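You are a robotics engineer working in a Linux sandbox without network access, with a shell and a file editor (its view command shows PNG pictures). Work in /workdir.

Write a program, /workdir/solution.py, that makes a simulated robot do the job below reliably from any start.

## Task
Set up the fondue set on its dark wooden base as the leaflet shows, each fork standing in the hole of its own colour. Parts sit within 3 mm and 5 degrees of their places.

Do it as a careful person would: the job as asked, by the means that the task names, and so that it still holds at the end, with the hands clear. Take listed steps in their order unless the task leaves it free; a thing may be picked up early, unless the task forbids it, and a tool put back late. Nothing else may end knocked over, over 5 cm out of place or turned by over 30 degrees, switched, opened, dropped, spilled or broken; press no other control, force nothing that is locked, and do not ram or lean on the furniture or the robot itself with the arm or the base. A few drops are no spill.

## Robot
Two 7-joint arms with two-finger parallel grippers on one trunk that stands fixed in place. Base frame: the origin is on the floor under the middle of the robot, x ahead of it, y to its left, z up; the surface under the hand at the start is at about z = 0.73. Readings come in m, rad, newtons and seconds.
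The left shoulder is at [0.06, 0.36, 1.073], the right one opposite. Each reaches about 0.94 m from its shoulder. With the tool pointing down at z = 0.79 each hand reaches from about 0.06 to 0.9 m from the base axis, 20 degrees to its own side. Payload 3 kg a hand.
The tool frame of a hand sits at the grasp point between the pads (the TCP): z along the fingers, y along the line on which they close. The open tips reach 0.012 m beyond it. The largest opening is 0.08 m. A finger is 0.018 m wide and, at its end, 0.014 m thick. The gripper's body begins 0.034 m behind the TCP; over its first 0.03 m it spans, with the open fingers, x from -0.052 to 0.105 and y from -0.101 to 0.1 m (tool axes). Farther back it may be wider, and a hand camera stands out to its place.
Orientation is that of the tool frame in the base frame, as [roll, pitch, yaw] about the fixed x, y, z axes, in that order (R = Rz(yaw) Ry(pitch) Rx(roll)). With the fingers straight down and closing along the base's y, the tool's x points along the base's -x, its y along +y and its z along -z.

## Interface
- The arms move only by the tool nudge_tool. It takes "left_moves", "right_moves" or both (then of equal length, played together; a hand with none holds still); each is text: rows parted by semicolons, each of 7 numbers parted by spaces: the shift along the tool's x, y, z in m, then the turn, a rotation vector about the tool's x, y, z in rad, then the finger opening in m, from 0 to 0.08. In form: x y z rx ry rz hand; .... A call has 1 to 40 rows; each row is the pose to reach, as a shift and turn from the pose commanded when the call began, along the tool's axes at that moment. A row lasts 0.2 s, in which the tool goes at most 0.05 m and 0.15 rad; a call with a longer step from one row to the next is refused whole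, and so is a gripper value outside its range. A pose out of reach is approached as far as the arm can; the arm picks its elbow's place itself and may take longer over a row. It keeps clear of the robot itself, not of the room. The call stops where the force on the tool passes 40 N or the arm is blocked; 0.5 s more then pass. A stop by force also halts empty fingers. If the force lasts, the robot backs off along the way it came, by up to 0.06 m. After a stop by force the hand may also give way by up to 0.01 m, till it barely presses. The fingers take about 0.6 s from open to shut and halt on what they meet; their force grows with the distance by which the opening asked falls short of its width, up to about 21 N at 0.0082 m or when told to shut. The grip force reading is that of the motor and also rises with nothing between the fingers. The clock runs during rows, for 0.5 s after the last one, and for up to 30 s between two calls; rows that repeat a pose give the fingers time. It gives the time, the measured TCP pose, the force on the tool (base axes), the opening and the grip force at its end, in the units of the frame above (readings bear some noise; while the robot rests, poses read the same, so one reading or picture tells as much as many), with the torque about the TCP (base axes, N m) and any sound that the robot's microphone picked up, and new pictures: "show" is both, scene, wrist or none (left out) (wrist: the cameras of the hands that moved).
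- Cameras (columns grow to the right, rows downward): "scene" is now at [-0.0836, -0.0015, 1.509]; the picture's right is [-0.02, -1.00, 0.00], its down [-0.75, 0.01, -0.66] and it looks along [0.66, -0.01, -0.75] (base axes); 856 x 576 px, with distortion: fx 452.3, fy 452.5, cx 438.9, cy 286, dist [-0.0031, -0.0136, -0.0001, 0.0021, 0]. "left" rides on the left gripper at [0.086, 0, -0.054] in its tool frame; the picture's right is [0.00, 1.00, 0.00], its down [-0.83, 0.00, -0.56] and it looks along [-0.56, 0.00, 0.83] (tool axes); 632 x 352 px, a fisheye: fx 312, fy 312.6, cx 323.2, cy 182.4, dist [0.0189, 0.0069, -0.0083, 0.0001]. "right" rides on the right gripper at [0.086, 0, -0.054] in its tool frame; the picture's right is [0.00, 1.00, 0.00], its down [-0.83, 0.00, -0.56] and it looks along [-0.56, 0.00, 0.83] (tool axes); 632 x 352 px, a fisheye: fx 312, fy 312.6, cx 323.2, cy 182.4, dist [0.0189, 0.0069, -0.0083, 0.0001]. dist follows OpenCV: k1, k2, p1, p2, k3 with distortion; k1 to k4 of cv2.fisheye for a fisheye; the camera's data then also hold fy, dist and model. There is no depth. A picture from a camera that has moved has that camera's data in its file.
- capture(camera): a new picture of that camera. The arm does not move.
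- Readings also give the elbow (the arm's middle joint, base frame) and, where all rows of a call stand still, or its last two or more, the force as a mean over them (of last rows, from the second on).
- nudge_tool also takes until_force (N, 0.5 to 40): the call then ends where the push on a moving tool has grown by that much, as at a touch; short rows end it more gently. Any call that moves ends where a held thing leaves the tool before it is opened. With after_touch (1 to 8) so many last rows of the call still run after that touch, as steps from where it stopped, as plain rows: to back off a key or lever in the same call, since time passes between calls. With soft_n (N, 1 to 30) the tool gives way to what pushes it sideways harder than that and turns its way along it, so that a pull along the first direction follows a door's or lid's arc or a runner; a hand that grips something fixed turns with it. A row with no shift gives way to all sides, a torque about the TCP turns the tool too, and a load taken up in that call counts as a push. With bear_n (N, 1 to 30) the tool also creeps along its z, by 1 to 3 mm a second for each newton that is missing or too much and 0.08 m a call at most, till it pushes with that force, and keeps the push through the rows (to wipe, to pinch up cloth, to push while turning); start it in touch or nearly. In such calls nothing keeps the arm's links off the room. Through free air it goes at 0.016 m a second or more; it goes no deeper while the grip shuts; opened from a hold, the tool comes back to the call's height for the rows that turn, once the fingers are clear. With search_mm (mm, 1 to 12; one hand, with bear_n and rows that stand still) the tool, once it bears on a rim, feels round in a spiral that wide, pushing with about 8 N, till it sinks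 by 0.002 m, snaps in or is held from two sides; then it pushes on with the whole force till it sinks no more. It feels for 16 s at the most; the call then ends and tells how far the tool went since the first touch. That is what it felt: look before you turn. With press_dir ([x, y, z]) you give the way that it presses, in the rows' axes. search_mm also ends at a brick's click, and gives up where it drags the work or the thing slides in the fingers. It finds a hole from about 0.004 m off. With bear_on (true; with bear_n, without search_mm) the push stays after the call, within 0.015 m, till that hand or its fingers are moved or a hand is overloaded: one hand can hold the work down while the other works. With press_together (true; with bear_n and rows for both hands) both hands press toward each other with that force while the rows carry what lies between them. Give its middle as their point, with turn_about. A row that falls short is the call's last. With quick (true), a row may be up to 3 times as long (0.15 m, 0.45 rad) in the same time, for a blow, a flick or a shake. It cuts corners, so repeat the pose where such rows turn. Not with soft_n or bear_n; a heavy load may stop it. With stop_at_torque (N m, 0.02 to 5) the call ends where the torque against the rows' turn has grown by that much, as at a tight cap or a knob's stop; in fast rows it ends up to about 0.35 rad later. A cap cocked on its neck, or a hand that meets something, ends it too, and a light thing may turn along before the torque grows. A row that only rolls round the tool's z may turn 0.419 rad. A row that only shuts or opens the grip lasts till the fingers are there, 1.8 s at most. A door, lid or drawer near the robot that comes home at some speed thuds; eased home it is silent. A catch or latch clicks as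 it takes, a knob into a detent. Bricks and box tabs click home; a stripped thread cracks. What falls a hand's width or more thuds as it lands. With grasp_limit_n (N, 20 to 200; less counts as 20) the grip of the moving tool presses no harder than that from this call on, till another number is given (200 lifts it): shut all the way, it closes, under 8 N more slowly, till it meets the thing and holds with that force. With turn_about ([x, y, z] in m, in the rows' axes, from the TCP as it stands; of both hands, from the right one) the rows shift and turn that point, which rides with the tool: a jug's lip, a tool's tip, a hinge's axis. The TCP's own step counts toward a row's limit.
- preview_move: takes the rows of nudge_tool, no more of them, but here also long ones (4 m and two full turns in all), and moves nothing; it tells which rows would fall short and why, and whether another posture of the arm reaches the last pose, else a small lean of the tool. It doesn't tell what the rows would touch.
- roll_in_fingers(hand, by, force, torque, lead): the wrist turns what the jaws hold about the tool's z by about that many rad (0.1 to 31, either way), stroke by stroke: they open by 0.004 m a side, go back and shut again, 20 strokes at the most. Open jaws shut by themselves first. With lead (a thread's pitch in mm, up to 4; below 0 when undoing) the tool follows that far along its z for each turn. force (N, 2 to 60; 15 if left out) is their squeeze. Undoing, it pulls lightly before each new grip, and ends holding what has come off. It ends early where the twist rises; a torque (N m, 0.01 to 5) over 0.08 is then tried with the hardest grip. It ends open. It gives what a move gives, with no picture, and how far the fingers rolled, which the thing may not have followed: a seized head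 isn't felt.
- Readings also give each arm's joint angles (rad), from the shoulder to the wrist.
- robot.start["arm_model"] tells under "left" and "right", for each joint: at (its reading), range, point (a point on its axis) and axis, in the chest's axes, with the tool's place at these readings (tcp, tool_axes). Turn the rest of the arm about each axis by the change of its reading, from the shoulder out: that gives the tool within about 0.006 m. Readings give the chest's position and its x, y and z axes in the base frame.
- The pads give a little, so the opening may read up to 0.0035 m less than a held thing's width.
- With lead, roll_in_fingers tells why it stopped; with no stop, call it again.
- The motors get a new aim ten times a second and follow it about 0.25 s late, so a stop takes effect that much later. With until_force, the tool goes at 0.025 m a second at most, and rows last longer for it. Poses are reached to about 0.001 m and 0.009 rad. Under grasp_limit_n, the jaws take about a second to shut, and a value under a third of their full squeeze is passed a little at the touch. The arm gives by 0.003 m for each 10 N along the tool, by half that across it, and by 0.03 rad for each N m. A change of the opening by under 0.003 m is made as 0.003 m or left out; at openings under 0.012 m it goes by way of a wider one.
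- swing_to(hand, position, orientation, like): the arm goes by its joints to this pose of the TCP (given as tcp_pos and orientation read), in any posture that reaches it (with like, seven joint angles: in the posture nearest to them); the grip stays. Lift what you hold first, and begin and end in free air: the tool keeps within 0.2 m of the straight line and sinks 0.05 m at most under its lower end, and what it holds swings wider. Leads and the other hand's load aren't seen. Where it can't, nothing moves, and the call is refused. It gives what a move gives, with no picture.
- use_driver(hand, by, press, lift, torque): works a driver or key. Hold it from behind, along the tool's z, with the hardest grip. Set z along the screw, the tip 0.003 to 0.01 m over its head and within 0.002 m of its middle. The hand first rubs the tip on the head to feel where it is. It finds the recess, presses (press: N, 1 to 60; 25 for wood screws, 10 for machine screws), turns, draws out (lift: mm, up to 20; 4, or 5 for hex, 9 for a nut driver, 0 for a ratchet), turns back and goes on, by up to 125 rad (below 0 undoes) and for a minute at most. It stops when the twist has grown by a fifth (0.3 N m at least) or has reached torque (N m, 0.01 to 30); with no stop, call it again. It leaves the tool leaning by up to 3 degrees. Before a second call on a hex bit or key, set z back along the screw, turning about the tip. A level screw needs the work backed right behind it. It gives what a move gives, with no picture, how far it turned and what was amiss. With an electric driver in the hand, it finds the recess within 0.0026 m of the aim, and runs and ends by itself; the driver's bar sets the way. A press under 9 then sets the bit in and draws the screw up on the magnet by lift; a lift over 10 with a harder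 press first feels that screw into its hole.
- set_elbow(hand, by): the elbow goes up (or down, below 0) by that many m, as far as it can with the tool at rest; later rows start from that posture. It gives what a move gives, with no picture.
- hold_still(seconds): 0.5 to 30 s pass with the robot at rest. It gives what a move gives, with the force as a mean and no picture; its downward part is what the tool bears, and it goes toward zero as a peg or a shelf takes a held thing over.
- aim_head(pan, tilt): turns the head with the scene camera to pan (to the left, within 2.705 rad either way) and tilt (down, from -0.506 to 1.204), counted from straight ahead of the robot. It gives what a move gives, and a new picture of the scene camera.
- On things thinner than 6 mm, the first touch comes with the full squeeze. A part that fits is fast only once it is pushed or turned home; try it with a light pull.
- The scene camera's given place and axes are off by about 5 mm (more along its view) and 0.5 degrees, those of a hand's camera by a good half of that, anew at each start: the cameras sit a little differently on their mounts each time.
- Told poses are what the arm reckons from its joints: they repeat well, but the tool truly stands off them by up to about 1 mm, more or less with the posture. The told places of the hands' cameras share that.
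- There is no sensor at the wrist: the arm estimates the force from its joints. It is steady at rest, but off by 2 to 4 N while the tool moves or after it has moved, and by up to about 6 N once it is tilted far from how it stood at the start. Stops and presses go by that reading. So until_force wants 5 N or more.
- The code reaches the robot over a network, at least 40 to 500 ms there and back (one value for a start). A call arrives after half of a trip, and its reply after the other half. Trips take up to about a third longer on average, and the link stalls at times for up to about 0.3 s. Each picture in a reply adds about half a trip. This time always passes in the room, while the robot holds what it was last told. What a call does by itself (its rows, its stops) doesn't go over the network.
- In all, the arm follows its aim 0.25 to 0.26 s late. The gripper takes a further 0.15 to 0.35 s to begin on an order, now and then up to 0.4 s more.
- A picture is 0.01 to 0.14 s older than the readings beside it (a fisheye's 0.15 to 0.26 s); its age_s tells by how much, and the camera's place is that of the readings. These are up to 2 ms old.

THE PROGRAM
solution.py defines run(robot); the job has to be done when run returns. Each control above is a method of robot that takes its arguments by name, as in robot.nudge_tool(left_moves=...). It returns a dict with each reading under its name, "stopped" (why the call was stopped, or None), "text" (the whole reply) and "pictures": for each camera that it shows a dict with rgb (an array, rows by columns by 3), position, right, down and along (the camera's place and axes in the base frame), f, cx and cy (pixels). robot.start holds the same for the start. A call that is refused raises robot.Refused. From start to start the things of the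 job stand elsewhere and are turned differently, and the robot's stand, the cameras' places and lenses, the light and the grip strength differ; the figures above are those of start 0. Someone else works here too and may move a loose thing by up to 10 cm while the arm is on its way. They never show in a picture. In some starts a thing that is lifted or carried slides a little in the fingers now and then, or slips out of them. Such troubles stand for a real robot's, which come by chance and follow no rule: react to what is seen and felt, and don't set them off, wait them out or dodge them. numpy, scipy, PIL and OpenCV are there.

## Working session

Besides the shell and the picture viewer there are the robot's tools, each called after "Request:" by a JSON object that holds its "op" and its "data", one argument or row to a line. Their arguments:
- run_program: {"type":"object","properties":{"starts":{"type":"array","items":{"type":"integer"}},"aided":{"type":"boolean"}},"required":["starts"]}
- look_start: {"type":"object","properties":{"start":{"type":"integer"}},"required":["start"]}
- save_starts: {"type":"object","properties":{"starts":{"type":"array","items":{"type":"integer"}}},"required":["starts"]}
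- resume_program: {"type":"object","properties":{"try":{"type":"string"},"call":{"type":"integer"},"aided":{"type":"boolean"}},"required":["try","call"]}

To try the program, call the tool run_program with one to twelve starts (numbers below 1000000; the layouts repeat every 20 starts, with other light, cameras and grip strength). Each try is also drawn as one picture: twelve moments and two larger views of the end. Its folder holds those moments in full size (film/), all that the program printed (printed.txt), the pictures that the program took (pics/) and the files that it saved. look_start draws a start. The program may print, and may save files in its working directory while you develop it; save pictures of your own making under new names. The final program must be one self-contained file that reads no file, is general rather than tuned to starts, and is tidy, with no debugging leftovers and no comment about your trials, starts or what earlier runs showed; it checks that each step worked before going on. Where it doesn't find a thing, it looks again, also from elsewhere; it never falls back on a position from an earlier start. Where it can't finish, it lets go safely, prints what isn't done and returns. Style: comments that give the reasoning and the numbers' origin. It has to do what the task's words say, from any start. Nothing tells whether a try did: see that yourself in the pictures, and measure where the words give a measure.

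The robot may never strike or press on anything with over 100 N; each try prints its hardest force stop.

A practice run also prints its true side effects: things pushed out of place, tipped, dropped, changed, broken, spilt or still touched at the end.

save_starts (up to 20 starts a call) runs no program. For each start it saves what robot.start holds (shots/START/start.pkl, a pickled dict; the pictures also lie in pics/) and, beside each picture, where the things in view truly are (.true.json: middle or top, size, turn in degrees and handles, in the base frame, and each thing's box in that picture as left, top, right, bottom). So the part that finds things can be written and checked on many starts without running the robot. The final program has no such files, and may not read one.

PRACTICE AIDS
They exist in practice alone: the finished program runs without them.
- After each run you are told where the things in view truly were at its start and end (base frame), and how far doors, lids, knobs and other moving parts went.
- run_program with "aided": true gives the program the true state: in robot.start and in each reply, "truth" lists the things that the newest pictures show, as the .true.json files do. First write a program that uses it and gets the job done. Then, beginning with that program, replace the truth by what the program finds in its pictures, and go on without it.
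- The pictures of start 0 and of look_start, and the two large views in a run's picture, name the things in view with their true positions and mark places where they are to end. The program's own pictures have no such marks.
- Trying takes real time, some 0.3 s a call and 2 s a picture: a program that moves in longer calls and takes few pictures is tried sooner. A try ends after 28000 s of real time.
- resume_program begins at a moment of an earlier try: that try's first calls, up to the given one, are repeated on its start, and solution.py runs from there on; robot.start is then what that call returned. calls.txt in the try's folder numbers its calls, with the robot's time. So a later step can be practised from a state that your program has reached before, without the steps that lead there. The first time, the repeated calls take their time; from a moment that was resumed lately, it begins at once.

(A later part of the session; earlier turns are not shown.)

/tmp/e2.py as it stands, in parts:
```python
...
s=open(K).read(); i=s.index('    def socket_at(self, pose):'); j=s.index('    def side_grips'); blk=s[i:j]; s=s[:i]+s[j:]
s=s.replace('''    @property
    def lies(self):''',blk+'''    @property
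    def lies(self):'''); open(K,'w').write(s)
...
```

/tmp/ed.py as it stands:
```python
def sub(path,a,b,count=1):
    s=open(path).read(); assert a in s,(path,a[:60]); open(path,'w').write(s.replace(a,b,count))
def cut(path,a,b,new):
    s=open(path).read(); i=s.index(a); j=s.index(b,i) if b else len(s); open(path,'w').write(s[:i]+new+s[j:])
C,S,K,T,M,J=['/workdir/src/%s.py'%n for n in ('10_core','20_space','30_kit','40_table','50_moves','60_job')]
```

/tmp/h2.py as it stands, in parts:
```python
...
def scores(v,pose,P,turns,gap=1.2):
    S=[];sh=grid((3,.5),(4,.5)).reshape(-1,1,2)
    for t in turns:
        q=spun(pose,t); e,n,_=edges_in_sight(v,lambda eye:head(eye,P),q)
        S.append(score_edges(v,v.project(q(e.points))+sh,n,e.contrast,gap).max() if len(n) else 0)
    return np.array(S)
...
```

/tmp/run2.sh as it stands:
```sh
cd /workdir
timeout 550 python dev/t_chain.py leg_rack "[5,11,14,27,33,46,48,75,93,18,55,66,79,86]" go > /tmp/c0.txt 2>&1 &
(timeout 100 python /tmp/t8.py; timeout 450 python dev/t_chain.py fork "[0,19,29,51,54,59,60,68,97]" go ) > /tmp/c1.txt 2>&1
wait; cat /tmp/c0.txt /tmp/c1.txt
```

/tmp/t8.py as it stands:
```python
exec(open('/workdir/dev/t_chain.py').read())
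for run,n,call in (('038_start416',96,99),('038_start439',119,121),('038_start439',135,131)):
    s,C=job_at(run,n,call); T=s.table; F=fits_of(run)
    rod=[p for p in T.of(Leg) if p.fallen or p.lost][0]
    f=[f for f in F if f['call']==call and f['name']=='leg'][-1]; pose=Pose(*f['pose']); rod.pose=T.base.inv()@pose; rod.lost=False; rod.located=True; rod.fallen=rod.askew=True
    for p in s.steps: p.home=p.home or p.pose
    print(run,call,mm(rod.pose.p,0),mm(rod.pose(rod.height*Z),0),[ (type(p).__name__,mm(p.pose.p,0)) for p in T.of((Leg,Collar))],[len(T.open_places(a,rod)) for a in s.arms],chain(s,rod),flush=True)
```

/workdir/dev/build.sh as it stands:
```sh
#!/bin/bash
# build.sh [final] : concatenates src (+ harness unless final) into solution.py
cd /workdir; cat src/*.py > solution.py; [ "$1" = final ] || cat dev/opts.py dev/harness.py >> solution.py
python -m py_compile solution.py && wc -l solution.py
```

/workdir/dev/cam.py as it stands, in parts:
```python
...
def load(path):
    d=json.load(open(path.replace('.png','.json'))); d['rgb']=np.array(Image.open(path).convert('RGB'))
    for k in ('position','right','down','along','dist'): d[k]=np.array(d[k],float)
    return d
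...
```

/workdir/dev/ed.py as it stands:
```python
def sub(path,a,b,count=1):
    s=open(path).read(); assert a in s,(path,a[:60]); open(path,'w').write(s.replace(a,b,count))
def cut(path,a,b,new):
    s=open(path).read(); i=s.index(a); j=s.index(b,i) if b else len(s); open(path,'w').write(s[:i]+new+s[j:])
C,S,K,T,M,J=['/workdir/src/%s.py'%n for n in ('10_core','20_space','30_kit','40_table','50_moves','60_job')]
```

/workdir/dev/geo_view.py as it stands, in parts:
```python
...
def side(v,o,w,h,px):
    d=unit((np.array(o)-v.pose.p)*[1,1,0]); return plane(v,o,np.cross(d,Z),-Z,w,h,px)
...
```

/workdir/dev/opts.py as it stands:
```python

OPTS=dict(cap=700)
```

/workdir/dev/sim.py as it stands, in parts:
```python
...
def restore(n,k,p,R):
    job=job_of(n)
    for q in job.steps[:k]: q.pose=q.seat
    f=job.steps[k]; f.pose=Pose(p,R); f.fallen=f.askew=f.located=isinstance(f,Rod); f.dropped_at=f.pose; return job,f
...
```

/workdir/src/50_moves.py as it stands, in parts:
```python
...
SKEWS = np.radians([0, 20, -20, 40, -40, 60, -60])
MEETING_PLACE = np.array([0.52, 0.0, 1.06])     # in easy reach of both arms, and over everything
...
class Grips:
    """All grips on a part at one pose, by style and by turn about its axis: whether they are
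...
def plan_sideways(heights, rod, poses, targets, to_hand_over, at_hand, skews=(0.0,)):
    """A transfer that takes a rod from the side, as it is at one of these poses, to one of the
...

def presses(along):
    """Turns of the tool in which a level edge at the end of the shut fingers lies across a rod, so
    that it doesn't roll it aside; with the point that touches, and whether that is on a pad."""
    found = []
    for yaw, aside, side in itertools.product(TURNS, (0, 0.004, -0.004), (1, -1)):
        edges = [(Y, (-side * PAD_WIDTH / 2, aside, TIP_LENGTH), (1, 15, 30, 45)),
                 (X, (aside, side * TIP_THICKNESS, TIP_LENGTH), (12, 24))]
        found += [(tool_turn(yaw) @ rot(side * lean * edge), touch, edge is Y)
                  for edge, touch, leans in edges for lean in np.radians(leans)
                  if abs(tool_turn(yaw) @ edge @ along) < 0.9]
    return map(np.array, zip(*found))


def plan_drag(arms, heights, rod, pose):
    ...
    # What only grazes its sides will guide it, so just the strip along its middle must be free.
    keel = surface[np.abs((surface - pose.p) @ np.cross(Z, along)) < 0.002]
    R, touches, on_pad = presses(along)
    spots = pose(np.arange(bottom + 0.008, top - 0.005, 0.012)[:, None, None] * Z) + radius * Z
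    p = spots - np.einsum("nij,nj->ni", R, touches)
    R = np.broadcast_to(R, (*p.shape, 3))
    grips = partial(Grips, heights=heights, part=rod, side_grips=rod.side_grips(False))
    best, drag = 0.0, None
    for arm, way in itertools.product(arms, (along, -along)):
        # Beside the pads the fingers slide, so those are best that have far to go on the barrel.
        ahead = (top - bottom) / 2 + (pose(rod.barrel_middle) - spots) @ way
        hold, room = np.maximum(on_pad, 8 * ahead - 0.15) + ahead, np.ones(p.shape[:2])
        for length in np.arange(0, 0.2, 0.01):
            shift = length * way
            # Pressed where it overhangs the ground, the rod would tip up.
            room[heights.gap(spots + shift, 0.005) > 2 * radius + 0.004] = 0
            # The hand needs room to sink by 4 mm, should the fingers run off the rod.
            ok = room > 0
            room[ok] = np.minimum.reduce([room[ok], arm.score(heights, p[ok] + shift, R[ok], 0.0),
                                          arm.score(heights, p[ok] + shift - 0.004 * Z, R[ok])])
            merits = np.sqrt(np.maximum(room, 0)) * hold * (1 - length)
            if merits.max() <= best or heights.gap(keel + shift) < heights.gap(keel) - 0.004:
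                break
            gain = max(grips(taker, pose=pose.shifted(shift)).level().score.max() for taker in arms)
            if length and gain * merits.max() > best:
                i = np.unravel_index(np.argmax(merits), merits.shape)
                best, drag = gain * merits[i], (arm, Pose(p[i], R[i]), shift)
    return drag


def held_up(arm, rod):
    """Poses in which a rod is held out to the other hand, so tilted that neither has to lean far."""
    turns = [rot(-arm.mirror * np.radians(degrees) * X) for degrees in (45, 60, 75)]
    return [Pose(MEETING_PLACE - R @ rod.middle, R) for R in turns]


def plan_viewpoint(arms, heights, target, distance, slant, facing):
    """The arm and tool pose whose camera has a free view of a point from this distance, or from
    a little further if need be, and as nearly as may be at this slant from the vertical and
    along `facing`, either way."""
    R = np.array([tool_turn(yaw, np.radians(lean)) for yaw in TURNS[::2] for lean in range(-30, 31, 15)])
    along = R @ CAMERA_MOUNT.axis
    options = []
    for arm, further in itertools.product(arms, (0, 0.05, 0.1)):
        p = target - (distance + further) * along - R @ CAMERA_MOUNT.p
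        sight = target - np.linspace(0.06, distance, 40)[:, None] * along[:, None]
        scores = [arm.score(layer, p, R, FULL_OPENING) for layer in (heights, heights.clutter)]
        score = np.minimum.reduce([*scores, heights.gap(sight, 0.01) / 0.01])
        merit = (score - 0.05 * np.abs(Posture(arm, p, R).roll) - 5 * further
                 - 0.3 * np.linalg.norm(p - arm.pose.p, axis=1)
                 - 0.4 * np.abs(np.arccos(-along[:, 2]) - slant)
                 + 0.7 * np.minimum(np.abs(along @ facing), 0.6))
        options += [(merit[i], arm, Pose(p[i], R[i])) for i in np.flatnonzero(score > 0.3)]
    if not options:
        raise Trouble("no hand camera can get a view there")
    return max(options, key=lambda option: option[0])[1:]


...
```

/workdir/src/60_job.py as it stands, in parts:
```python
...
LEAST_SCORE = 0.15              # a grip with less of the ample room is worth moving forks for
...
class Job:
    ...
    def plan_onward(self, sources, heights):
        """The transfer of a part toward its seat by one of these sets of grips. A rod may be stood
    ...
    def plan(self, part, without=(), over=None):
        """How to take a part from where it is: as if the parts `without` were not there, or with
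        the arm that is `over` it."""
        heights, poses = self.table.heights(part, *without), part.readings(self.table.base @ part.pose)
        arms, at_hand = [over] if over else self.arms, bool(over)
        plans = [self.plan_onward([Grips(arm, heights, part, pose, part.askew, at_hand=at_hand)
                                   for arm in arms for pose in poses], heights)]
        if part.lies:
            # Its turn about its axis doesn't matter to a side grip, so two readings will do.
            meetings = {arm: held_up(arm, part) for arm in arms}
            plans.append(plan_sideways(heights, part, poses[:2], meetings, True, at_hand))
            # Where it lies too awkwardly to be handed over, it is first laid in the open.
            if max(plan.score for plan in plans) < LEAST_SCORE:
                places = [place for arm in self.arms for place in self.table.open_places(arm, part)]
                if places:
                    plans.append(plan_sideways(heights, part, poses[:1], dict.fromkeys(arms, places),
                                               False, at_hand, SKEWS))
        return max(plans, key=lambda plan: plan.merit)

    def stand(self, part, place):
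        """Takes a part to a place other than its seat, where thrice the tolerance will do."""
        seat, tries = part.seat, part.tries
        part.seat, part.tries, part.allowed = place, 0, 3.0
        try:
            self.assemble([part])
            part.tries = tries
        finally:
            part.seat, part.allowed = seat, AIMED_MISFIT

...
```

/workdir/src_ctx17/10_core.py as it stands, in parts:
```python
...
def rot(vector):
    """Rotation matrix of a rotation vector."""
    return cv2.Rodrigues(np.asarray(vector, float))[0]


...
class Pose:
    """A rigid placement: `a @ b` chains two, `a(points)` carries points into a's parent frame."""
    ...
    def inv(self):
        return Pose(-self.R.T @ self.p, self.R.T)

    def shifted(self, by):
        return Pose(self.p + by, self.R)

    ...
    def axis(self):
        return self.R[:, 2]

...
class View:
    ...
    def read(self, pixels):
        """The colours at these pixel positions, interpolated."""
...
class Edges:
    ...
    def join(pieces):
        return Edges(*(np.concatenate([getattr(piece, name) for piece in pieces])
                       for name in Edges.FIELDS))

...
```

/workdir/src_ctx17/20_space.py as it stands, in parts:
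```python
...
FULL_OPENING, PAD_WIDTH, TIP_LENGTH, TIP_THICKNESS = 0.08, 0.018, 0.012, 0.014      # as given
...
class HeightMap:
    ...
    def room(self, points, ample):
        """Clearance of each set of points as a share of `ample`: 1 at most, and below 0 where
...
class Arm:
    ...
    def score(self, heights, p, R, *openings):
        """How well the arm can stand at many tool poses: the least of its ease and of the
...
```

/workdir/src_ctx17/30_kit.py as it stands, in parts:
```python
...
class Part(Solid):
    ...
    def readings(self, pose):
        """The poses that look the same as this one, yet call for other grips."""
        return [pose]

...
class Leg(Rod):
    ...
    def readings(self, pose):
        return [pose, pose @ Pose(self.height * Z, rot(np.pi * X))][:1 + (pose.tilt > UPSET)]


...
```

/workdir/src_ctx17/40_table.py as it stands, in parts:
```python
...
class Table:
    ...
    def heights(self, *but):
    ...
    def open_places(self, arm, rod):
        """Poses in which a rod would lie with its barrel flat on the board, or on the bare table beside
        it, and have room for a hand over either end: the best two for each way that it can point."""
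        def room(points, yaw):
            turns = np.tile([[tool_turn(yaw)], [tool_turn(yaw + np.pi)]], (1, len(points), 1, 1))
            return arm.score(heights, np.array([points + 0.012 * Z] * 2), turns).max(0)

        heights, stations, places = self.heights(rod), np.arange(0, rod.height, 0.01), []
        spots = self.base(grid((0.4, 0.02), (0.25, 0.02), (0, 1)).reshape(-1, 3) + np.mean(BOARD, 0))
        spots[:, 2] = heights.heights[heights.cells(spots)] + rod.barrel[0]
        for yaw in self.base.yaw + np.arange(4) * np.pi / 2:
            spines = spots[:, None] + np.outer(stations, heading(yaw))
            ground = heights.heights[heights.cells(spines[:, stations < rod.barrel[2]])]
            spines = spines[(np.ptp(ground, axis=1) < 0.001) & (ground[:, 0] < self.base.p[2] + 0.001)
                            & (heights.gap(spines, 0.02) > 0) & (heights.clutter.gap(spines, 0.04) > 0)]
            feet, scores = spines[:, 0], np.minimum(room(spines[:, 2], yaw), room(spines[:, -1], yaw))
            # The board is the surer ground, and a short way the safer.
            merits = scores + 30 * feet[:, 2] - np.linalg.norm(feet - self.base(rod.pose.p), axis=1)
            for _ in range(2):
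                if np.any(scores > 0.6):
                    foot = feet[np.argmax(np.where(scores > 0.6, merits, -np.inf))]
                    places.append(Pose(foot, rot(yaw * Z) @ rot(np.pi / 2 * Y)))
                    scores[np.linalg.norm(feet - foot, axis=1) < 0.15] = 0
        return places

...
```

```bash
cd /workdir; awk '/#199 /{p=1} p' runs/041_start511/log.txt | grep "GRASP\|^fork\|SEEK\|find\|=>" | cut -c1-170 | head -40; for s in "500 103" "505 19" "506 45" "516 191"; do set -- $s; echo "--- $s"; grep -B6 -A4 "#$2 " runs/041_start$1/log.txt | grep -v "fit.*base" | cut -c1-220; done
```

```text
   => fork off [-211.7  -85.6 -103.1] tilt 89.0 yaw -0.7 misfit inf
SEEK fork
   find fork True 3s
   GRASP fork right score 1.00 merit 0.19 lean 0 LAY o18 grip [ -0.   8. 188.] target [-340.   62.    5.]
   find fork False 2s
   => fork off [-213.   -84.5 -101.7] tilt 90.3 yaw 0.4 misfit inf
SEEK fork
   find fork True 3s
   GRASP fork right score 1.00 merit 0.19 lean 0 LAY o18 grip [ -0.   8. 188.] target [-340.   62.    5.]
   find fork False 3s
   => fork off [-212.3  -84.5 -101.5] tilt 89.6 yaw -0.3 misfit inf
SEEK fork
   find fork True 3s
   find fork True 4s
   find fork False 10s
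SEEK fork
   find fork False 10s
   find fork True 9s
   GRASP fork right score 1.00 merit 0.19 lean 1 LAY o18 grip [  0.   8. 188.] target [-340.   62.    5.]
   find fork False 2s
   => fork off [-213.2  -83.8 -102. ] tilt 90.5 yaw 0.4 misfit inf
SEEK fork
   find fork True 3s
   GRASP fork right score 1.00 merit 0.19 lean 0 LAY o18 grip [ -0.   8. 188.] target [-340.   62.    5.]
   find fork False 2s
   => fork off [-213.   -84.5 -101.9] tilt 90.1 yaw 0.6 misfit inf
SEEK fork
   find fork True 3s
   GRASP fork right score 1.00 merit 0.19 lean 0 LAY o18 grip [ -0.   8. 188.] target [-340.   62.    5.]
   find fork False 2s
   => fork off [-212.7  -85.3 -101.9] tilt 89.9 yaw 0.5 misfit inf
--- 500 103
   #100 t312 L rows 3 {} -> p [ 423.9  621.2 1118.3] F [-0.1 -0.8  0.7] w 29.4 e35/-1 
   #101 t318 R rows 26 {} -> p [ 419.  -619.8 1120. ] F [1.3 1.1 0. ] w 44.2 e26/-1 
   #102 t324 L rows 26 {'show': 'wrist'} -> p [701.8 161.8 876.6] F [-0.1 -0.1 -0.3] w 29.4 e12/0 
      fit[95] pot sup 0.89 view 0.93 p [647.5 211.5 740.9] d [-0.1  0.8  0.6] tilt 0.1 yaw 10.4 marks 0.97/37 | vs truth [0.5 0.5 1.4] tilt 0.0 yaw -169.0
   plan pot left score 1.00 merit 1.19 lean 0 grip [ 44. -58.  66.] target [-0.  0. 93.]
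   GRASP pot left score 1.00 merit 1.19 lean 0 grip [ 44. -58.  66.] target [-0.  0. 93.]
   #103 t329 L rows 18 {'until_force': 8} -> p [702.2 162.1 830.4] F [-1.7  0.7  3.5] w 29.4 TOUCH e12/0 
   #104 t332 L rows 10 {'show': 'wrist'} -> p [701.6 162.8 899.7] F [-0.1 -0.6  0.1] w 29.4 e10/0 
      fit[96] pot sup 0.20 view 0.84 p [649.7 164.8 742.2] d [  2.3 -46.6   1.3] tilt 24.8 yaw -33.3 marks 0.00/0 NOSHOW | vs truth [ 7.9 22.4 -0.9] tilt 0.0 yaw -169.0
   find pot True 11s
      fit[97] pot sup 0.86 view 0.64 p [643.5 159.2 740.9] d [ 0. -0. -0.] tilt 0.1 yaw -2.3 FOUND marks 1.00/22 | vs truth [0.6 0.2 1.4] tilt 0.0 yaw -169.0
--- 505 19
   #16 t78 L rows 30 {} -> p [ 422.6  620.7 1118.4] F [ 0.2  1.4 -0.8] w 79.9 e43/-2 
   #17 t86 R rows 36 {'show': 'wrist'} -> p [462.7  82.6 832.9] F [ 1.3  0.3 -0.3] w 76.2 e49/-4 
      fit[18] cup sup 0.76 view 1.00 p [460.7  81.9 739.6] d [-0.2 -3.2  1.3] tilt 0.6 yaw -0.2 | vs truth [-0.2  0.1  0.6] tilt 0.0 yaw -78.0
   plan cup right score 0.61 merit 0.58 lean 15 grip [ 0.  0. 27.] target [ 0.  0. 10.]
   GRASP cup right score 0.61 merit 0.58 lean 15 grip [ 0.  0. 27.] target [ 0.  0. 10.]
   #18 t92 R rows 27 {'until_force': 8} -> p [460.4  81.8 766.7] F [ 0.5 -0.2  0.3] w 76.2 e17/0 
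   #19 t95 R rows 3 {} -> p [461.   81.9 767.1] F [ 0.8 -0.9 -0.2] w 0.0 e17/0 
   #20 t97 R rows 3 {} -> p [461.   81.9 767.1] F [ 0.8 -0.8 -0.1] w 76.2 e17/0 
   #21 t99 R rows 9 {'show': 'wrist'} -> p [461.2  81.7 836.7] F [-0.9 -0.6  0.2] w 76.2 e23/-1 
      fit[19] cup sup 0.09 view 1.00 p [455.2  87.8 737.2] d [-5.5  5.9 -2.3] tilt 8.3 yaw -0.2 NOSHOW | vs truth [-41.2  97.8  -2. ] tilt 0.0 yaw -78.0
   find cup True 1s
--- 506 45
   #42 t142 R rows 9 {'show': 'wrist'} -> p [ 514.9 -251.4  872.5] F [ 2.  -0.2  0.1] w 30.0 e2/0 
      fit[40] leg sup 0.92 view 1.00 p [ 515.6 -250.2  742.6] d [0.6 0.4 0. ] tilt 0.4 yaw 90.1 | vs truth [ 0.4 -0.5  0.1] tilt 0.0 yaw 90.0
   plan leg right score 0.99 merit 1.11 lean 15 grip [-0.  0. 60.] target [ 51. -30.  12.]
   GRASP leg right score 0.99 merit 1.11 lean 15 grip [-0.  0. 60.] target [ 51. -30.  12.]
   #43 t147 R rows 18 {'until_force': 8} -> p [ 515.4 -249.3  802.4] F [0.8 2.  0.3] w 30.0 e3/0 
   #44 t149 R rows 3 {} -> p [ 515.5 -249.3  802.5] F [0.7 1.5 0.5] w 14.8 e3/0 
   #45 t151 R rows 7 {'show': 'wrist'} -> p [ 515.2 -249.8  840.2] F [-0.8 -0.4 -1.6] w 14.4 e3/0 
      fit[41] leg sup 0.76 view 1.00 p [ 514.7 -250.1  767. ] d [  0.1   0.4 -13.5] tilt 0.9 yaw 90.2 held tcp [ 0.8 -0.7 73.4] best 0.76 [ 0. -0.  0.] | vs truth [ 0.6 -0.8  1.5] tilt 0.0 yaw 94.0
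INSERT leg
   #46 t153 R rows 3 {'show': 'wrist'} -> p [ 516.  -248.8  853.8] F [ 0.6 -0.4 -2.3] w 14.4 e3/0 
      fit[42] leg sup 0.79 view 1.00 p [ 515.5 -250.5  780.4] d [0. 0. 0.] tilt 0.2 yaw 90.2 kept tcp [ 0.8 -0.7 73.4] best 0.85 [ 0.3  0.2 -0.7] | vs truth [ 0.3 -1.5  1.9] tilt 1.0 yaw 94.0
--- 516 191
   #188 t700 R rows 36 {'show': 'wrist'} -> p [624.3 178.3 984.6] F [-0.7  0.2 -1.4] w 18.0 e29/-3 
      fit[162] fork sup 0.98 view 0.76 p [622.9 177.3 740.6] d [-1.9  0.2 -0.1] tilt 0.1 yaw 90.1 marks 1.00/48 | vs truth [-1.8  0.4  1.6] tilt 0.0 yaw 90.0
   plan fork right score 0.67 merit 0.79 lean 7 grip [  0.  -0. 175.] target [-127.   50.   10.]
   GRASP fork right score 0.67 merit 0.79 lean 7 grip [  0.  -0. 175.] target [-127.   50.   10.]
   #189 t705 R rows 18 {'until_force': 8} -> p [623.1 177.2 915.4] F [-0.4  1.2 -1.1] w 18.0 e31/-3 
   #190 t707 R rows 3 {} -> p [623.3 177.1 915.7] F [-0.3  1.  -1.1] w 8.1 e30/-3 
   #191 t710 R rows 11 {'show': 'wrist'} -> p [623.2 176.7 980.3] F [ 0.7  1.1 -1.6] w 7.2 e28/-3 
      fit[163] fork sup 0.94 view 1.00 p [623.5 177.1 781.9] d [  0.4   0.4 -23.2] tilt 0.1 yaw 90.1 held tcp [  0.3  -0.3 198.3] best 0.94 [0. 0. 0.] marks 0.98/52 | vs truth [-1.7 -0.   0.9] tilt 0.0 yaw 90.0
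INSERT fork
   #192 t712 R rows 3 {'show': 'wrist'} -> p [ 625.4  176.7 1004.2] F [ 0.5  0.8 -1.1] w 7.2 e26/-3 
      fit[164] fork sup 1.00 view 1.00 p [624.1 177.4 805.6] d [ 0. -0.  0.] tilt 0.4 yaw 90.1 kept tcp [  0.3  -0.3 198.3] best 1.00 [0.2 0.  0. ] marks 1.00/52 | vs truth [-1.4  0.1  1.6] tilt 1.0 yaw 90.0
```

```bash
cd /workdir; python - <<'EOF'
exec(open('/workdir/dev/ed.py').read())
sub(T,'''            return arm.score(heights, np.array([points + 0.012 * Z] * 2), turns).max(0)
''','''            # The fingers have 7 mm to either side of it, as it may not come to lie just there.
            return arm.score(heights, np.array([points + TIP_LENGTH * Z] * 2), turns,
                             2 * rod.barrel[0] + 0.014).max(0)
''')
sub(T,'''            # The board is the surer ground, and a short way the safer.
            merits = scores + 30 * feet[:, 2] - np.linalg.norm(feet - self.base(rod.pose.p), axis=1)
''','''            # The board is the surer ground, and a short way the safer; but where it lies won't do.
            ways = np.linalg.norm(feet - self.base(rod.pose.p), axis=1)
            scores[ways < 0.03] = 0
            merits = scores + 30 * feet[:, 2] - ways
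''')
EOF
cat > /tmp/t12.py <<'EOF'
exec(open('/workdir/dev/t_chain.py').read())
for name,idx in ((args[0],range(0,150,11)),):
    L=pickle.load(open('/workdir/dev/pool_%s.pkl'%name,'rb'))
    for i in idx:
        if i>=len(L): break
        n,k,kind,p,R=L[i]; job,f=restore(n,k,p,R); T=job.table; H=T.heights(f); meet={a:held_up(a,f) for a in job.arms}; out=[]
        for arm in job.arms:
            for pl in T.open_places(arm,f):
                sc=min(plan_sideways(H,f,f.readings(pl.shifted(d))[:2],meet,True,False).score for d in (0*X,))
                b=T.base.inv()@pl; out.append('%s%.1f'%(arm.side[0],sc)+('(%d,%d,%d)'%(*mm(b.p[:2],0),np.degrees(np.arctan2(b.axis[1],b.axis[0]))) if sc<.3 else ''))
        print(name,i,n,k,' '.join(out),flush=True)
EOF
timeout 550 python /tmp/t12.py fork > /tmp/c0.txt 2>&1 & timeout 550 python /tmp/t12.py leg > /tmp/c1.txt 2>&1; wait; cat /tmp/c0.txt /tmp/c1.txt
```

```text
fork 0 15 10 l1.0 l1.0 r1.0 r1.0 r1.0 r1.0 r0.9
fork 11 8 12 l1.0 r0.9 r1.0 r1.0 r0.9 r1.0
fork 22 11 8 l1.0 l1.0 l1.0 r0.9 r1.0 r0.9 r1.0
fork 33 2 10 l1.0 r1.0 r1.0 r1.0 r1.0 r0.9
fork 44 16 11 l0.8 l1.0 l1.0 r1.0 r1.0 r1.0 r1.0 r1.0
fork 55 12 13 l1.0 l1.0 l1.0 l1.0 r0.9 r1.0 r0.9
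fork 66 6 10 l1.0 l1.0 r0.9 r1.0 r1.0
fork 77 7 11 l1.0 l1.0 l1.0 r0.9 r1.0 r1.0
fork 88 12 12 l1.0 l0.7 l1.0 r0.9 r1.0 r0.9
fork 99 2 10 l1.0 r1.0 r1.0 r1.0 r0.9 r1.0
fork 110 9 13 l1.0 l1.0 l1.0 l1.0 r0.9 r1.0 r1.0 r1.0 r0.9
fork 121 2 11 l1.0 l1.0 r0.9 r1.0 r1.0 r1.0 r0.9
fork 132 5 12 l1.0 l1.0 r0.9 r1.0 r0.9
fork 143 3 8 l1.0 l1.0 l1.0 r1.0 r1.0 r1.0
leg 0 6 4 l1.0 l0.8 l1.0 r1.0 r0.9 r0.4 r1.0 r1.0 r1.0 r0.4
leg 11 18 4 r0.7 r0.9 r0.4 r1.0 r1.0 r1.0 r0.7 r0.4
leg 22 11 4 r1.0 r0.7 r1.0 r0.4 r0.9 r0.8 r0.7 r0.4
leg 33 6 3 l1.0 l0.8 l1.0 r1.0 r0.9 r0.4 r1.0 r1.0 r1.0 r0.4
leg 44 4 3 l1.0 l-2.9(20,102,90) l1.0 l1.0 l-3.1(20,182,-90) r1.0 r1.0 r0.7 r1.0
leg 55 19 2 r0.7 r0.9 r1.0 r0.4 r0.8 r1.0 r0.7 r0.4
leg 66 8 2 r0.7 r0.9 r1.0 r0.4 r1.0 r0.9 r0.7 r0.4
leg 77 4 4 l1.0 l-2.9(20,102,90) l1.0 l0.3 l1.0 r1.0 r1.0 r1.0 r1.0
leg 88 10 3 l0.8 l0.7 r0.7 r0.9 r0.4 r1.0 r1.0 r0.9 r0.4 r-3.1(20,182,-90)
leg 99 1 4 l1.0 l1.0 r0.7 r1.0 r0.4 r1.0 r1.0 r0.8 r0.4 r0.7
leg 110 2 2 r0.7 r0.9 r0.4 r1.0 r1.0 r1.0 r0.7 r0.4
```

```bash
cd /workdir; python - <<'EOF'
exec(open('/workdir/dev/ed.py').read())
cut(J,'''        heights, poses = self.table.heights(part, *without), part.readings''','''    def stand(self''','''        heights, pose = self.table.heights(part, *without), self.table.base @ part.pose
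        arms, at_hand = [over] if over else self.arms, bool(over)
        plans = [self.plan_onward([Grips(arm, heights, part, reading, part.askew, at_hand=at_hand)
                                   for arm in arms for reading in part.readings(pose)], heights)]
        if part.lies:
            plans.append(plan_handing(arms, heights, part, pose, at_hand))
            # Where it lies too awkwardly to be handed over, it is first laid in the open.
            if max(plan.score for plan in plans) < LEAST_SCORE:
                places = [place for arm in self.arms for place in self.table.open_places(arm, part)
                          if plan_handing(self.arms, heights, part, place).score > 2 * LEAST_SCORE]
                if places:
                    plans.append(plan_sideways(heights, part, [pose], dict.fromkeys(arms, places),
                                               False, at_hand, SKEWS))
        return max(plans, key=lambda plan: plan.merit)

''')
cut(M,'''def held_up(arm, rod):''','''def plan_viewpoint''','')
sub(M,'''def presses(along):''','''def plan_handing(arms, heights, rod, pose, at_hand=False):
    """A transfer that holds a lying rod out to the other hand, so tilted that neither has to lean
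    far. Its turn about its axis doesn't matter to a side grip, so two readings will do."""
    turns = {arm: [rot(-arm.mirror * tilt * X) for tilt in np.radians([45, 60, 75])] for arm in arms}
    meetings = {arm: [Pose(MEETING_PLACE - R @ rod.middle, R) for R in turns[arm]] for arm in arms}
    return plan_sideways(heights, rod, rod.readings(pose)[:2], meetings, True, at_hand)


def presses(along):''')
sub(T,'''            # The board is the surer ground, and a short way the safer; but where it lies won't do.
            ways = np.linalg.norm(feet - self.base(rod.pose.p), axis=1)
            scores[ways < 0.03] = 0
            merits = scores + 30 * feet[:, 2] - ways
''','''            # The board is the surer ground, and a short way the safer.
            merits = scores + 30 * feet[:, 2] - np.linalg.norm(feet - self.base(rod.pose.p), axis=1)
''')
EOF
grep -n held_up src/*.py dev/harness.py; dev/build.sh; bash /tmp/run2.sh
```

```text
2823 solution.py
  5 n5  k3  [-102.  182.    7.] [-29. 229.   7.] lay0.33/42 hand0.67 6s
 11 n13 k3  [-84. 146.   7.] [-139.   78.    7.] lay0.33/30 hand0.67 5s
 14 n15 k3  [-77. 140.   7.] [-141.   80.    7.] lay0.38/42 hand0.67 5s
 27 n6  k3  [-101.  166.   18.] [-148.  239.   22.] lay0.19/68 hand1.00 6s
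 33 n10 k2  [-34. 146.   7.] [-91.  80.   7.] lay0.33/42 hand0.33 6s
 46 n18 k4  [-134.  180.    7.] [-206.  228.    7.] lay0.24/30 hand0.88 5s
 48 n12 k4  [-151.  144.    7.] [-92.  80.   7.] lay0.33/23 hand1.00 6s
 75 n14 k4  [-142.  223.    4.] [-55. 223.   4.] NONE 25s
 93 n14 k4  [-128.  192.    7.] [-207.  228.    7.] lay0.33/42 hand0.96 6s
 18 n19 k3  [-104.  140.    7.] [-35.  88.   7.] lay0.15/23 hand1.00 19s
 55 n12 k4  [-82.  85.  27.] [-103.    1.   27.] lay0.51/30 hand1.00 6s
 66 n5  k4  [-12. 222.   6.] [ 74. 227.  -3.] lay0.19/68 hand1.00 6s
 79 n12 k2  [-33. 138.   7.] [-98.  79.   7.] lay0.67/42 hand0.88 6s
 86 n14 k3  [-88. 223.   4.] [ -1. 223.   4.] DRAG[50.  0.  0.] lay0.33/23 hand0.96 25s
038_start416 99 [-178.  113.    8.] [-97. 145.   7.] [('Leg', array([ 51., -30.,  12.])), ('Leg', array([-178.,  113.,    8.])), ('Leg', array([-140.,  163.,    3.])), ('Collar', array([-251.,  139.,   -0.]))] [0, 4] NONE 16s
038_start439 121 [-95. 146.   6.] [-22.  99.   6.] [('Leg', array([ 51., -30.,  12.])), ('Leg', array([-52., -30.,  12.])), ('Leg', array([-95., 146.,   6.])), ('Collar', array([-249.,  140.,   -0.]))] [0, 6] hand0.26 1s
038_start439 131 [-75. 127.   6.] [ 3. 89.  6.] [('Leg', array([ 51., -29.,  12.])), ('Leg', array([-52., -30.,  12.])), ('Leg', array([-75., 127.,   6.])), ('Collar', array([-249.,  140.,   -0.]))] [0, 6] hand0.27 1s
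  0 n15 k10 [-24. 188.   9.] [162. 133.   1.] lay0.11/18 hand1.00 44s
 19 n0  k10 [-97.  52.  32.] [ -92. -141.   17.] fo:0.67 fo:0.67 lay0.29/18 hand0.88 APART 76s
 29 n5  k13 [61. 48. 33.] [  79. -144.   16.] fo:1.00 fo:1.00 fo:0.87 fo:0.67 fo:0.67 co:1.00 po:1.00 lay0.33/18 hand1.00 APART 131s
 51 n15 k9  [-105.   -4.   47.] [ -42. -180.   -7.] fo:0.67 co:1.00 po:0.94 ri:1.00 lay0.67/18 hand1.00 APART 79s
 54 n19 k9  [ -3. 127.   9.] [-193.   86.    1.] lay0.04/18 hand1.00 41s
 59 n0  k8  [  1. 102.   9.] [-193.  106.    1.] lay0.02/18 hand1.00 43s
```

```bash
cd /workdir; python - <<'EOF'
exec(open('/workdir/dev/ed.py').read())
sub(M,'''    for arm, way in itertools.product(arms, (along, -along)):
''','''    # It may be drawn a little off its line, which rolls it, if that gains twice the room.
    for slant, arm, end in itertools.product((0, 0.4, -0.4), arms, (1, -1)):
        way = end * rot(slant * Z) @ along
''')
sub(M,'''            merits = np.sqrt(np.maximum(room, 0)) * hold * (1 - length)
''','''            merits = np.sqrt(np.maximum(room, 0)) * hold * (1 - length) / (1 + bool(slant))
''')
EOF
dev/build.sh; timeout 550 python dev/t_chain.py leg_rack "[75,86]" go > /tmp/c0.txt 2>&1 &
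cd /workdir; (timeout 200 python /tmp/t8.py | head -1; timeout 350 python dev/t_chain.py fork "[60,97]" go ) > /tmp/c1.txt 2>&1; wait; cat /tmp/c0.txt /tmp/c1.txt
```

```text
2825 solution.py
 75 n14 k4  [-142.  223.    4.] [-55. 223.   4.] NONE 27s
 86 n14 k3  [-88. 223.   4.] [ -1. 223.   4.] DRAG[50.  0.  0.] lay0.33/23 hand0.96 34s
038_start416 99 [-178.  113.    8.] [-97. 145.   7.] [('Leg', array([ 51., -30.,  12.])), ('Leg', array([-178.,  113.,    8.])), ('Leg', array([-140.,  163.,    3.])), ('Collar', array([-251.,  139.,   -0.]))] [0, 4] DRAG[-86. -84.   0.] hand0.26 24s
Traceback (most recent call last):
  File "/tmp/t8.py", line 7, in <module>
    print(run,call,mm(rod.pose.p,0),mm(rod.pose(rod.height*Z),0),[ (type(p).__name__,mm(p.pose.p,0)) for p in T.of((Leg,Collar))],[len(T.open_places(a,rod)) for a in s.arms],chain(s,rod),flush=True)
    ~~~~~^^^^^^^^^^^^^^^^^^^^^^^^^^^^^^^^^^^^^^^^^^^^^^^^^^^^^^^^^^^^^^^^^^^^^^^^^^^^^^^^^^^^^^^^^^^^^^^^^^^^^^^^^^^^^^^^^^^^^^^^^^^^^^^^^^^^^^^^^^^^^^^^^^^^^^^^^^^^^^^^^^^^^^^^^^^^^^^^^^^^^^^^^^^^^
BrokenPipeError: [Errno 32] Broken pipe
Exception ignored on flushing sys.stdout:
BrokenPipeError: [Errno 32] Broken pipe
 60 n5  k8  [ 86. 228.  -3.] [-108.  221.   -5.] NONE 70s
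 97 n6  k9  [-71. 193.  11.] [-262.  227.   -1.] DRAG[-156.  -36.    0.] hand0.99 53s
```

```bash
cd /workdir; printf "\nOPTS=dict(state='/workdir/runs/038_start416/state_096.pkl',upto=5,cap=300)\n" > dev/opts.py; dev/build.sh
```

```text
2825 solution.py
```

Request:
{"op": "resume_program", "data": {
  "try": "038_start416",
  "call": 96,
  "aided": true
}}

```text
start 416: the program ran to its end; ended at 675 s after 90 calls; force stops 0; side effects: none; picture: runs/042_start416/film.png
truly, at the start (base frame, m): burner cup middle [0.553, 0.081, 0.756], turned 30.0 degrees; burner crown middle [0.648, 0.016, 0.751], turned 106.0 degrees; stand leg middle [0.615, -0.1, 0.786], turned 90.0 degrees; stand leg middle [0.615, -0.145, 0.786], turned 90.0 degrees; stand leg middle [0.615, -0.19, 0.786], turned 90.0 degrees; pot ring middle [0.795, -0.38, 0.751], turned 90.0 degrees; cheese pot middle [0.82, 0.277, 0.779], turned 87.0 degrees; splash collar middle [0.637, -0.3, 0.751], turned 90.0 degrees; fondue fork middle [0.625, 0.303, 0.836], turned 90.0 degrees; fondue fork middle [0.625, 0.177, 0.836], turned 90.0 degrees; fondue fork middle [0.625, 0.345, 0.836], turned 90.0 degrees; fondue fork middle [0.625, 0.135, 0.836], turned 90.0 degrees; fondue fork middle [0.625, 0.261, 0.836], turned 90.0 degrees; fondue fork middle [0.625, 0.219, 0.836], turned 90.0 degrees; fondue leaflet middle [0.45, -0.25, 0.863], turned 90.0 degrees; fondue parts board middle [0.715, -0.05, 0.749], turned 90.0 degrees
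truly, at the end (base frame, m): burner cup middle [0.777, -0.051, 0.767], turned -76.0 degrees; burner crown middle [0.777, -0.051, 0.79], turned 31.0 degrees; stand leg middle [0.807, 0.002, 0.794], turned -120.0 degrees; stand leg middle [0.806, -0.101, 0.794], turned -34.0 degrees; stand leg middle [0.718, -0.05, 0.794], turned 99.0 degrees; pot ring middle [0.795, -0.38, 0.751], turned 90.0 degrees; cheese pot middle [0.82, 0.277, 0.779], turned 87.0 degrees; splash collar middle [0.637, -0.3, 0.751], turned 90.0 degrees; fondue fork middle [0.625, 0.303, 0.836], turned 90.0 degrees; fondue fork middle [0.625, 0.177, 0.836], turned 90.0 degrees; fondue fork middle [0.625, 0.345, 0.836], turned 90.0 degrees; fondue fork middle [0.625, 0.135, 0.836], turned 90.0 degrees; fondue fork middle [0.625, 0.261, 0.836], turned 90.0 degrees; fondue fork middle [0.625, 0.219, 0.836], turned 90.0 degrees; teal t-shirt middle [0.518, 0.628, 0.752], its own corners (two of the hem, then the upper outer ends) [[0.476, 0.648, 0.731], [0.511, 0.614, 0.752], [0.434, 0.695, 0.733], [0.486, 0.554, 0.731]], the middle of its top edge [0.617, 0.706, 0.734], 24% lying open
 TROUBLES  misfits cu0.7 cr0.6 le0.1 le0.3 le0.2 ri113.4 po114.6 co110.2 fo174.2 fo128.7 fo177.6 fo71.1 fo80.0 fo59.2 []
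```

```bash
cd /workdir; cut -c1-200 runs/042_start416/log.txt | grep -v "fit.*base" | sed -n 1,70p
```

```text
CARRY leg
CONFIRM leg
   #1 t332 L rows 27 {} -> p [ 418.4  620.7 1116.6] F [0.4 0.5 1.5] w 80.2 e42/-3 
   #2 t337 R rows 22 {'show': 'wrist'} -> p [ 610.5 -225.9  902.4] F [ 0.3  1.  -0.1] w 30.0 e44/-4 
      fit[0] leg sup 0.86 view 0.66 p [ 663.2 -228.6  750.7] d [ 1.3 -0.7  0.3] tilt 92.3 yaw -159.2 loose | vs truth [-0.1 -0.9  2.9] tilt 90.0 yaw 22.0
   #3 t341 R rows 15 {'show': 'wrist'} -> p [ 686.6 -226.   901.4] F [-0.4 -1.4 -1.1] w 30.0 e88/-16 
      fit[1] leg sup 0.84 view 1.00 p [ 664.7 -228.4  748.9] d [ 0. -0. -0.] tilt 91.2 yaw -157.9 LOCATE True first 0.84 dihedral 47 | vs truth [ 0.4 -1.   2.1] tilt 90.0 yaw 22.0
   plan leg left score -2.99 merit -9.00 lean 91 grip [-0. -0. 60.] target [-51. -30.  12.]
   plan leg left score -2.99 merit -9.00 lean 91 grip [-0. -0. 60.] target [-51. -30.  12.]
   plan leg left score -2.99 merit -9.00 lean 91 grip [-0. -0. 60.] target [-51. -30.  12.]
   plan leg left score -2.99 merit -9.00 lean 91 grip [-0. -0. 60.] target [-51. -30.  12.]
DRAW_OUT leg
   #4 t358 R rows 3 {} -> p [ 686.6 -226.1  901.4] F [-0.5 -1.4 -1.1] w 0.0 e88/-16 
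   #5 t363 R rows 22 {'show': 'wrist'} -> p [ 667.7 -210.9  838.3] F [-0.1 -0.6 -1.4] w 0.0 e26/-1 
   #6 t369 R rows 26 {'until_force': 6} -> p [ 669.3 -209.8  766.5] F [-2.1  0.  -0.2] w 0.0 TOUCH e28/-1 
   #7 t370 R rows 1 {} -> p [ 670.2 -209.5  766.5] F [-1.4  0.2  4.1] w 0.0 e28/-1 
   #8 t378 R rows 36 {'until_force': 15} -> p [671.9 -29.5 763. ] F [-1.7  0.1 -0.9] w 0.0 e25/-1 
   #9 t380 R rows 7 {} -> p [671.1 -29.9 833.3] F [-0.4 -1.1 -0.8] w 0.0 e25/-1 
CHECK_BOARD 
   #10 t386 R rows 29 {} -> p [ 420.2 -619.  1121.1] F [-1.9  1.2 -1.3] w 0.0 e37/-2 
   #11 capture {'camera': 'scene'}
CONFIRM leg
   #12 t393 R rows 26 {'show': 'wrist'} -> p [ 604.  -125.2  900.1] F [ 0.1  0.9 -1.6] w 0.0 e16/0 
      fit[2] leg sup 0.30 view 0.97 p [ 641.  -137.1  746.1] d [-26.5   0.3  -1.6] tilt 89.0 yaw -178.0 loose NOSHOW | vs truth [-5.4 51.4  0.8] tilt 90.0 yaw 16.0
   find leg True 4s
      fit[3] leg sup 0.68 view 0.98 p [ 658.6 -187.2  744.2] d [ 0. -0. -0.] tilt 82.5 yaw -160.5 FOUND | vs truth [-0.8 -1.6  3.9] tilt 90.0 yaw 16.0
   #13 t402 R rows 17 {'show': 'wrist'} -> p [ 682.8 -184.7  902.3] F [-2.1 -0.3 -0.5] w 0.0 e53/-5 
      fit[4] leg sup 0.88 view 1.00 p [ 656.8 -187.5  747.5] d [-0. -0. -0.] tilt 90.1 yaw -164.6 LOCATE True first 0.70 dihedral 49 | vs truth [ 0.4 -0.5  1.4] tilt 90.0 yaw 16.0
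   plan leg left score -2.90 merit -9.00 lean 90 grip [ 0.  0. 60.] target [-51. -30.  12.]
   plan leg left score -2.90 merit -9.00 lean 90 grip [ 0.  0. 60.] target [-51. -30.  12.]
   plan leg left score -2.90 merit -9.00 lean 90 grip [ 0.  0. 60.] target [-51. -30.  12.]
   plan leg left score -2.90 merit -9.00 lean 90 grip [ 0.  0. 60.] target [-51. -30.  12.]
DRAW_OUT leg
   #14 t430 R rows 15 {'show': 'wrist'} -> p [ 630.8 -128.3  837.1] F [-1.2 -0.5  0.1] w 0.0 e19/0 
   #15 t436 R rows 26 {'until_force': 6} -> p [ 632.4 -128.3  766.7] F [-0.4 -0.2 -1.9] w 0.0 TOUCH e21/-1 
   #16 t436 R rows 1 {} -> p [ 632.2 -128.4  766.4] F [-0.1 -0.5  3.4] w 0.0 e21/-1 
   #17 t440 R rows 26 {'until_force': 15} -> p [641.  -63.5 766.5] F [-1.8 -0.2 -0.1] w 0.0 TOUCH e21/-1 
   #18 t442 R rows 8 {} -> p [640.8 -64.6 836.4] F [-1.1 -0.4 -2.1] w 0.0 e20/0 
CHECK_BOARD 
   #19 t448 R rows 27 {} -> p [ 418.4 -619.5 1119.6] F [-1.   0.4 -2. ] w 0.0 e39/-1 
   #20 capture {'camera': 'scene'}
CONFIRM leg
   #21 t456 R rows 25 {'show': 'wrist'} -> p [ 597.5 -126.7  898. ] F [-2.4  0.   0.2] w 0.0 e16/0 
      fit[5] leg sup 0.62 view 1.00 p [ 659.4 -135.1  747.6] d [-2.4 19.6  0.1] tilt 90.1 yaw -167.4 loose | vs truth [-0.1 -2.7  1.5] tilt 90.0 yaw 13.0
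   #22 t460 R rows 17 {'show': 'wrist'} -> p [ 677.1 -139.5  900.4] F [-0.1 -0.3  0.8] w 0.0 e55/-6 
      fit[6] leg sup 0.91 view 0.97 p [ 660.1 -133.1  745.9] d [0. 0. 0.] tilt 89.6 yaw -167.3 LOCATE True first 0.68 dihedral 47 | vs truth [ 0.6 -0.7  0.2] tilt 90.0 yaw 13.0
   plan leg right score 0.33 merit -0.76 lean 0 LAY o23 grip [-0.  6.  8.] target [-360.   82.    7.]
   #23 t465 R rows 3 {} -> p [ 677.1 -139.4  900.4] F [-0.1 -0.2  0.8] w 23.2 e55/-6 
   #24 t470 R rows 21 {} -> p [ 662.8 -128.4  844.1] F [-2.7 -1.1  0.4] w 23.2 e6/0 
   #25 t472 R rows 9 {'show': 'wrist'} -> p [ 658.2 -125.8  822.6] F [ 0.1 -0.1  0.1] w 23.2 e31/-1 
      fit[7] leg sup 0.84 view 1.00 p [ 659.6 -132.8  746.5] d [-0.5  0.3  0.6] tilt 89.4 yaw -167.3 loose | vs truth [ 0.  -0.3  0.9] tilt 90.0 yaw 13.0
   plan leg right score -1.00 merit -9.00 lean 90 grip [-0. -0. 60.] target [-50. 163.   3.]
   plan leg right score 0.33 merit -1.03 lean 16 LAY o30 grip [-0.  8. 68.] target [-360.   82.    7.]
   #26 t478 R rows 3 {} -> p [ 658.4 -125.4  822.8] F [-0.3 -1.  -0.8] w 30.0 e31/-2 
   #27 t480 R rows 6 {'show': 'wrist'} -> p [645.1 -66.6 825. ] F [-1.7 -1.7 -0.4] w 30.0 e8/0 
      fit[8] leg sup 0.91 view 0.90 p [ 659.7 -133.   746.8] d [ 0.1 -0.3  0.3] tilt 89.3 yaw -167.2 loose | vs truth [ 0.1 -0.6  1.3] tilt 90.0 yaw 13.0
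   plan leg right score 0.33 merit -1.01 lean 16 LAY o30 grip [-0.  8. 68.] target [-360.   82.    7.]
   GRASP leg right score 0.33 merit -1.01 lean 16 LAY o30 grip [-0.  8. 68.] target [-360.   82.    7.]
   #28 t487 R rows 24 {'until_force': 8} -> p [645.  -66.3 753.5] F [-3.1 -1.3  4.2] w 29.6 e0/0 
   #29 t488 R rows 1 {} -> p [645.  -66.3 753.5] F [-1.7 -1.   0.2] w 30.0 e1/0 
   #30 t490 R rows 3 {} -> p [645.  -66.4 753.5] F [-1.8 -1.2  0. ] w 14.1 e1/0 
   way_out [0. 0. 3.]
   #31 t493 R rows 9 {'until_force': 20, 'show': 'wrist'} -> p [644.4 -66.3 806.4] F [-1.2  0.1 -0.8] w 14.1 e7/0 
      fit[9] leg sup 0.77 view 0.52 p [ 635.5 -134.7  804.2] d [-0.1 -0.1  4.3] tilt 90.7 yaw 172.7 held tcp [ 0.2  3.1 68.5] best 0.77 [-0. -0.  0.] | vs truth [0.1 1.4 3.7] tilt 89.0 yaw -12.0
   #32 t498 R rows 19 {'show': 'wrist'} -> p [ 627.3 -410.4  771. ] F [-1.1  1.5 -1.6] w 14.1 e3/0 
   #33 t500 R rows 11 {'until_force': 6} -> p [ 626.9 -410.2  753.8] F [ 0.1 -0.1  0.7] w 14.1 TOUCH e4/0 
   #34 t501 R rows 3 {} -> p [ 626.9 -410.2  753.8] F [-0.6  0.1  0.7] w 30.0 e4/0 
   #35 t504 R rows 10 {'show': 'wrist'} -> p [ 627.5 -410.1  823.7] F [-0.8  0.2 -0.4] w 30.0 e3/0 
      fit[10] leg sup 1.00 view 1.00 p [ 696.8 -411.2  746.1] d [ 0.9 -1.6 -1.8] tilt 88.4 yaw -90.2 loose | vs truth [ 0.3 -1.1  1.2] tilt 90.0 yaw 90.0
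CHECK_BOARD 
```

```bash
cd /workdir; ls runs | tail -3; printf "\nOPTS=dict(cap=800)\n" > dev/opts.py; dev/build.sh; diff <(cat src_ctx17/*.py) <(cat src/*.py) | grep -c '^[<>]'; awk 'length>105' src/*.py; python -m pyflakes solution.py 2>/dev/null | head
```

```text
041_start515
041_start516
042_start416
2825 solution.py
101
```

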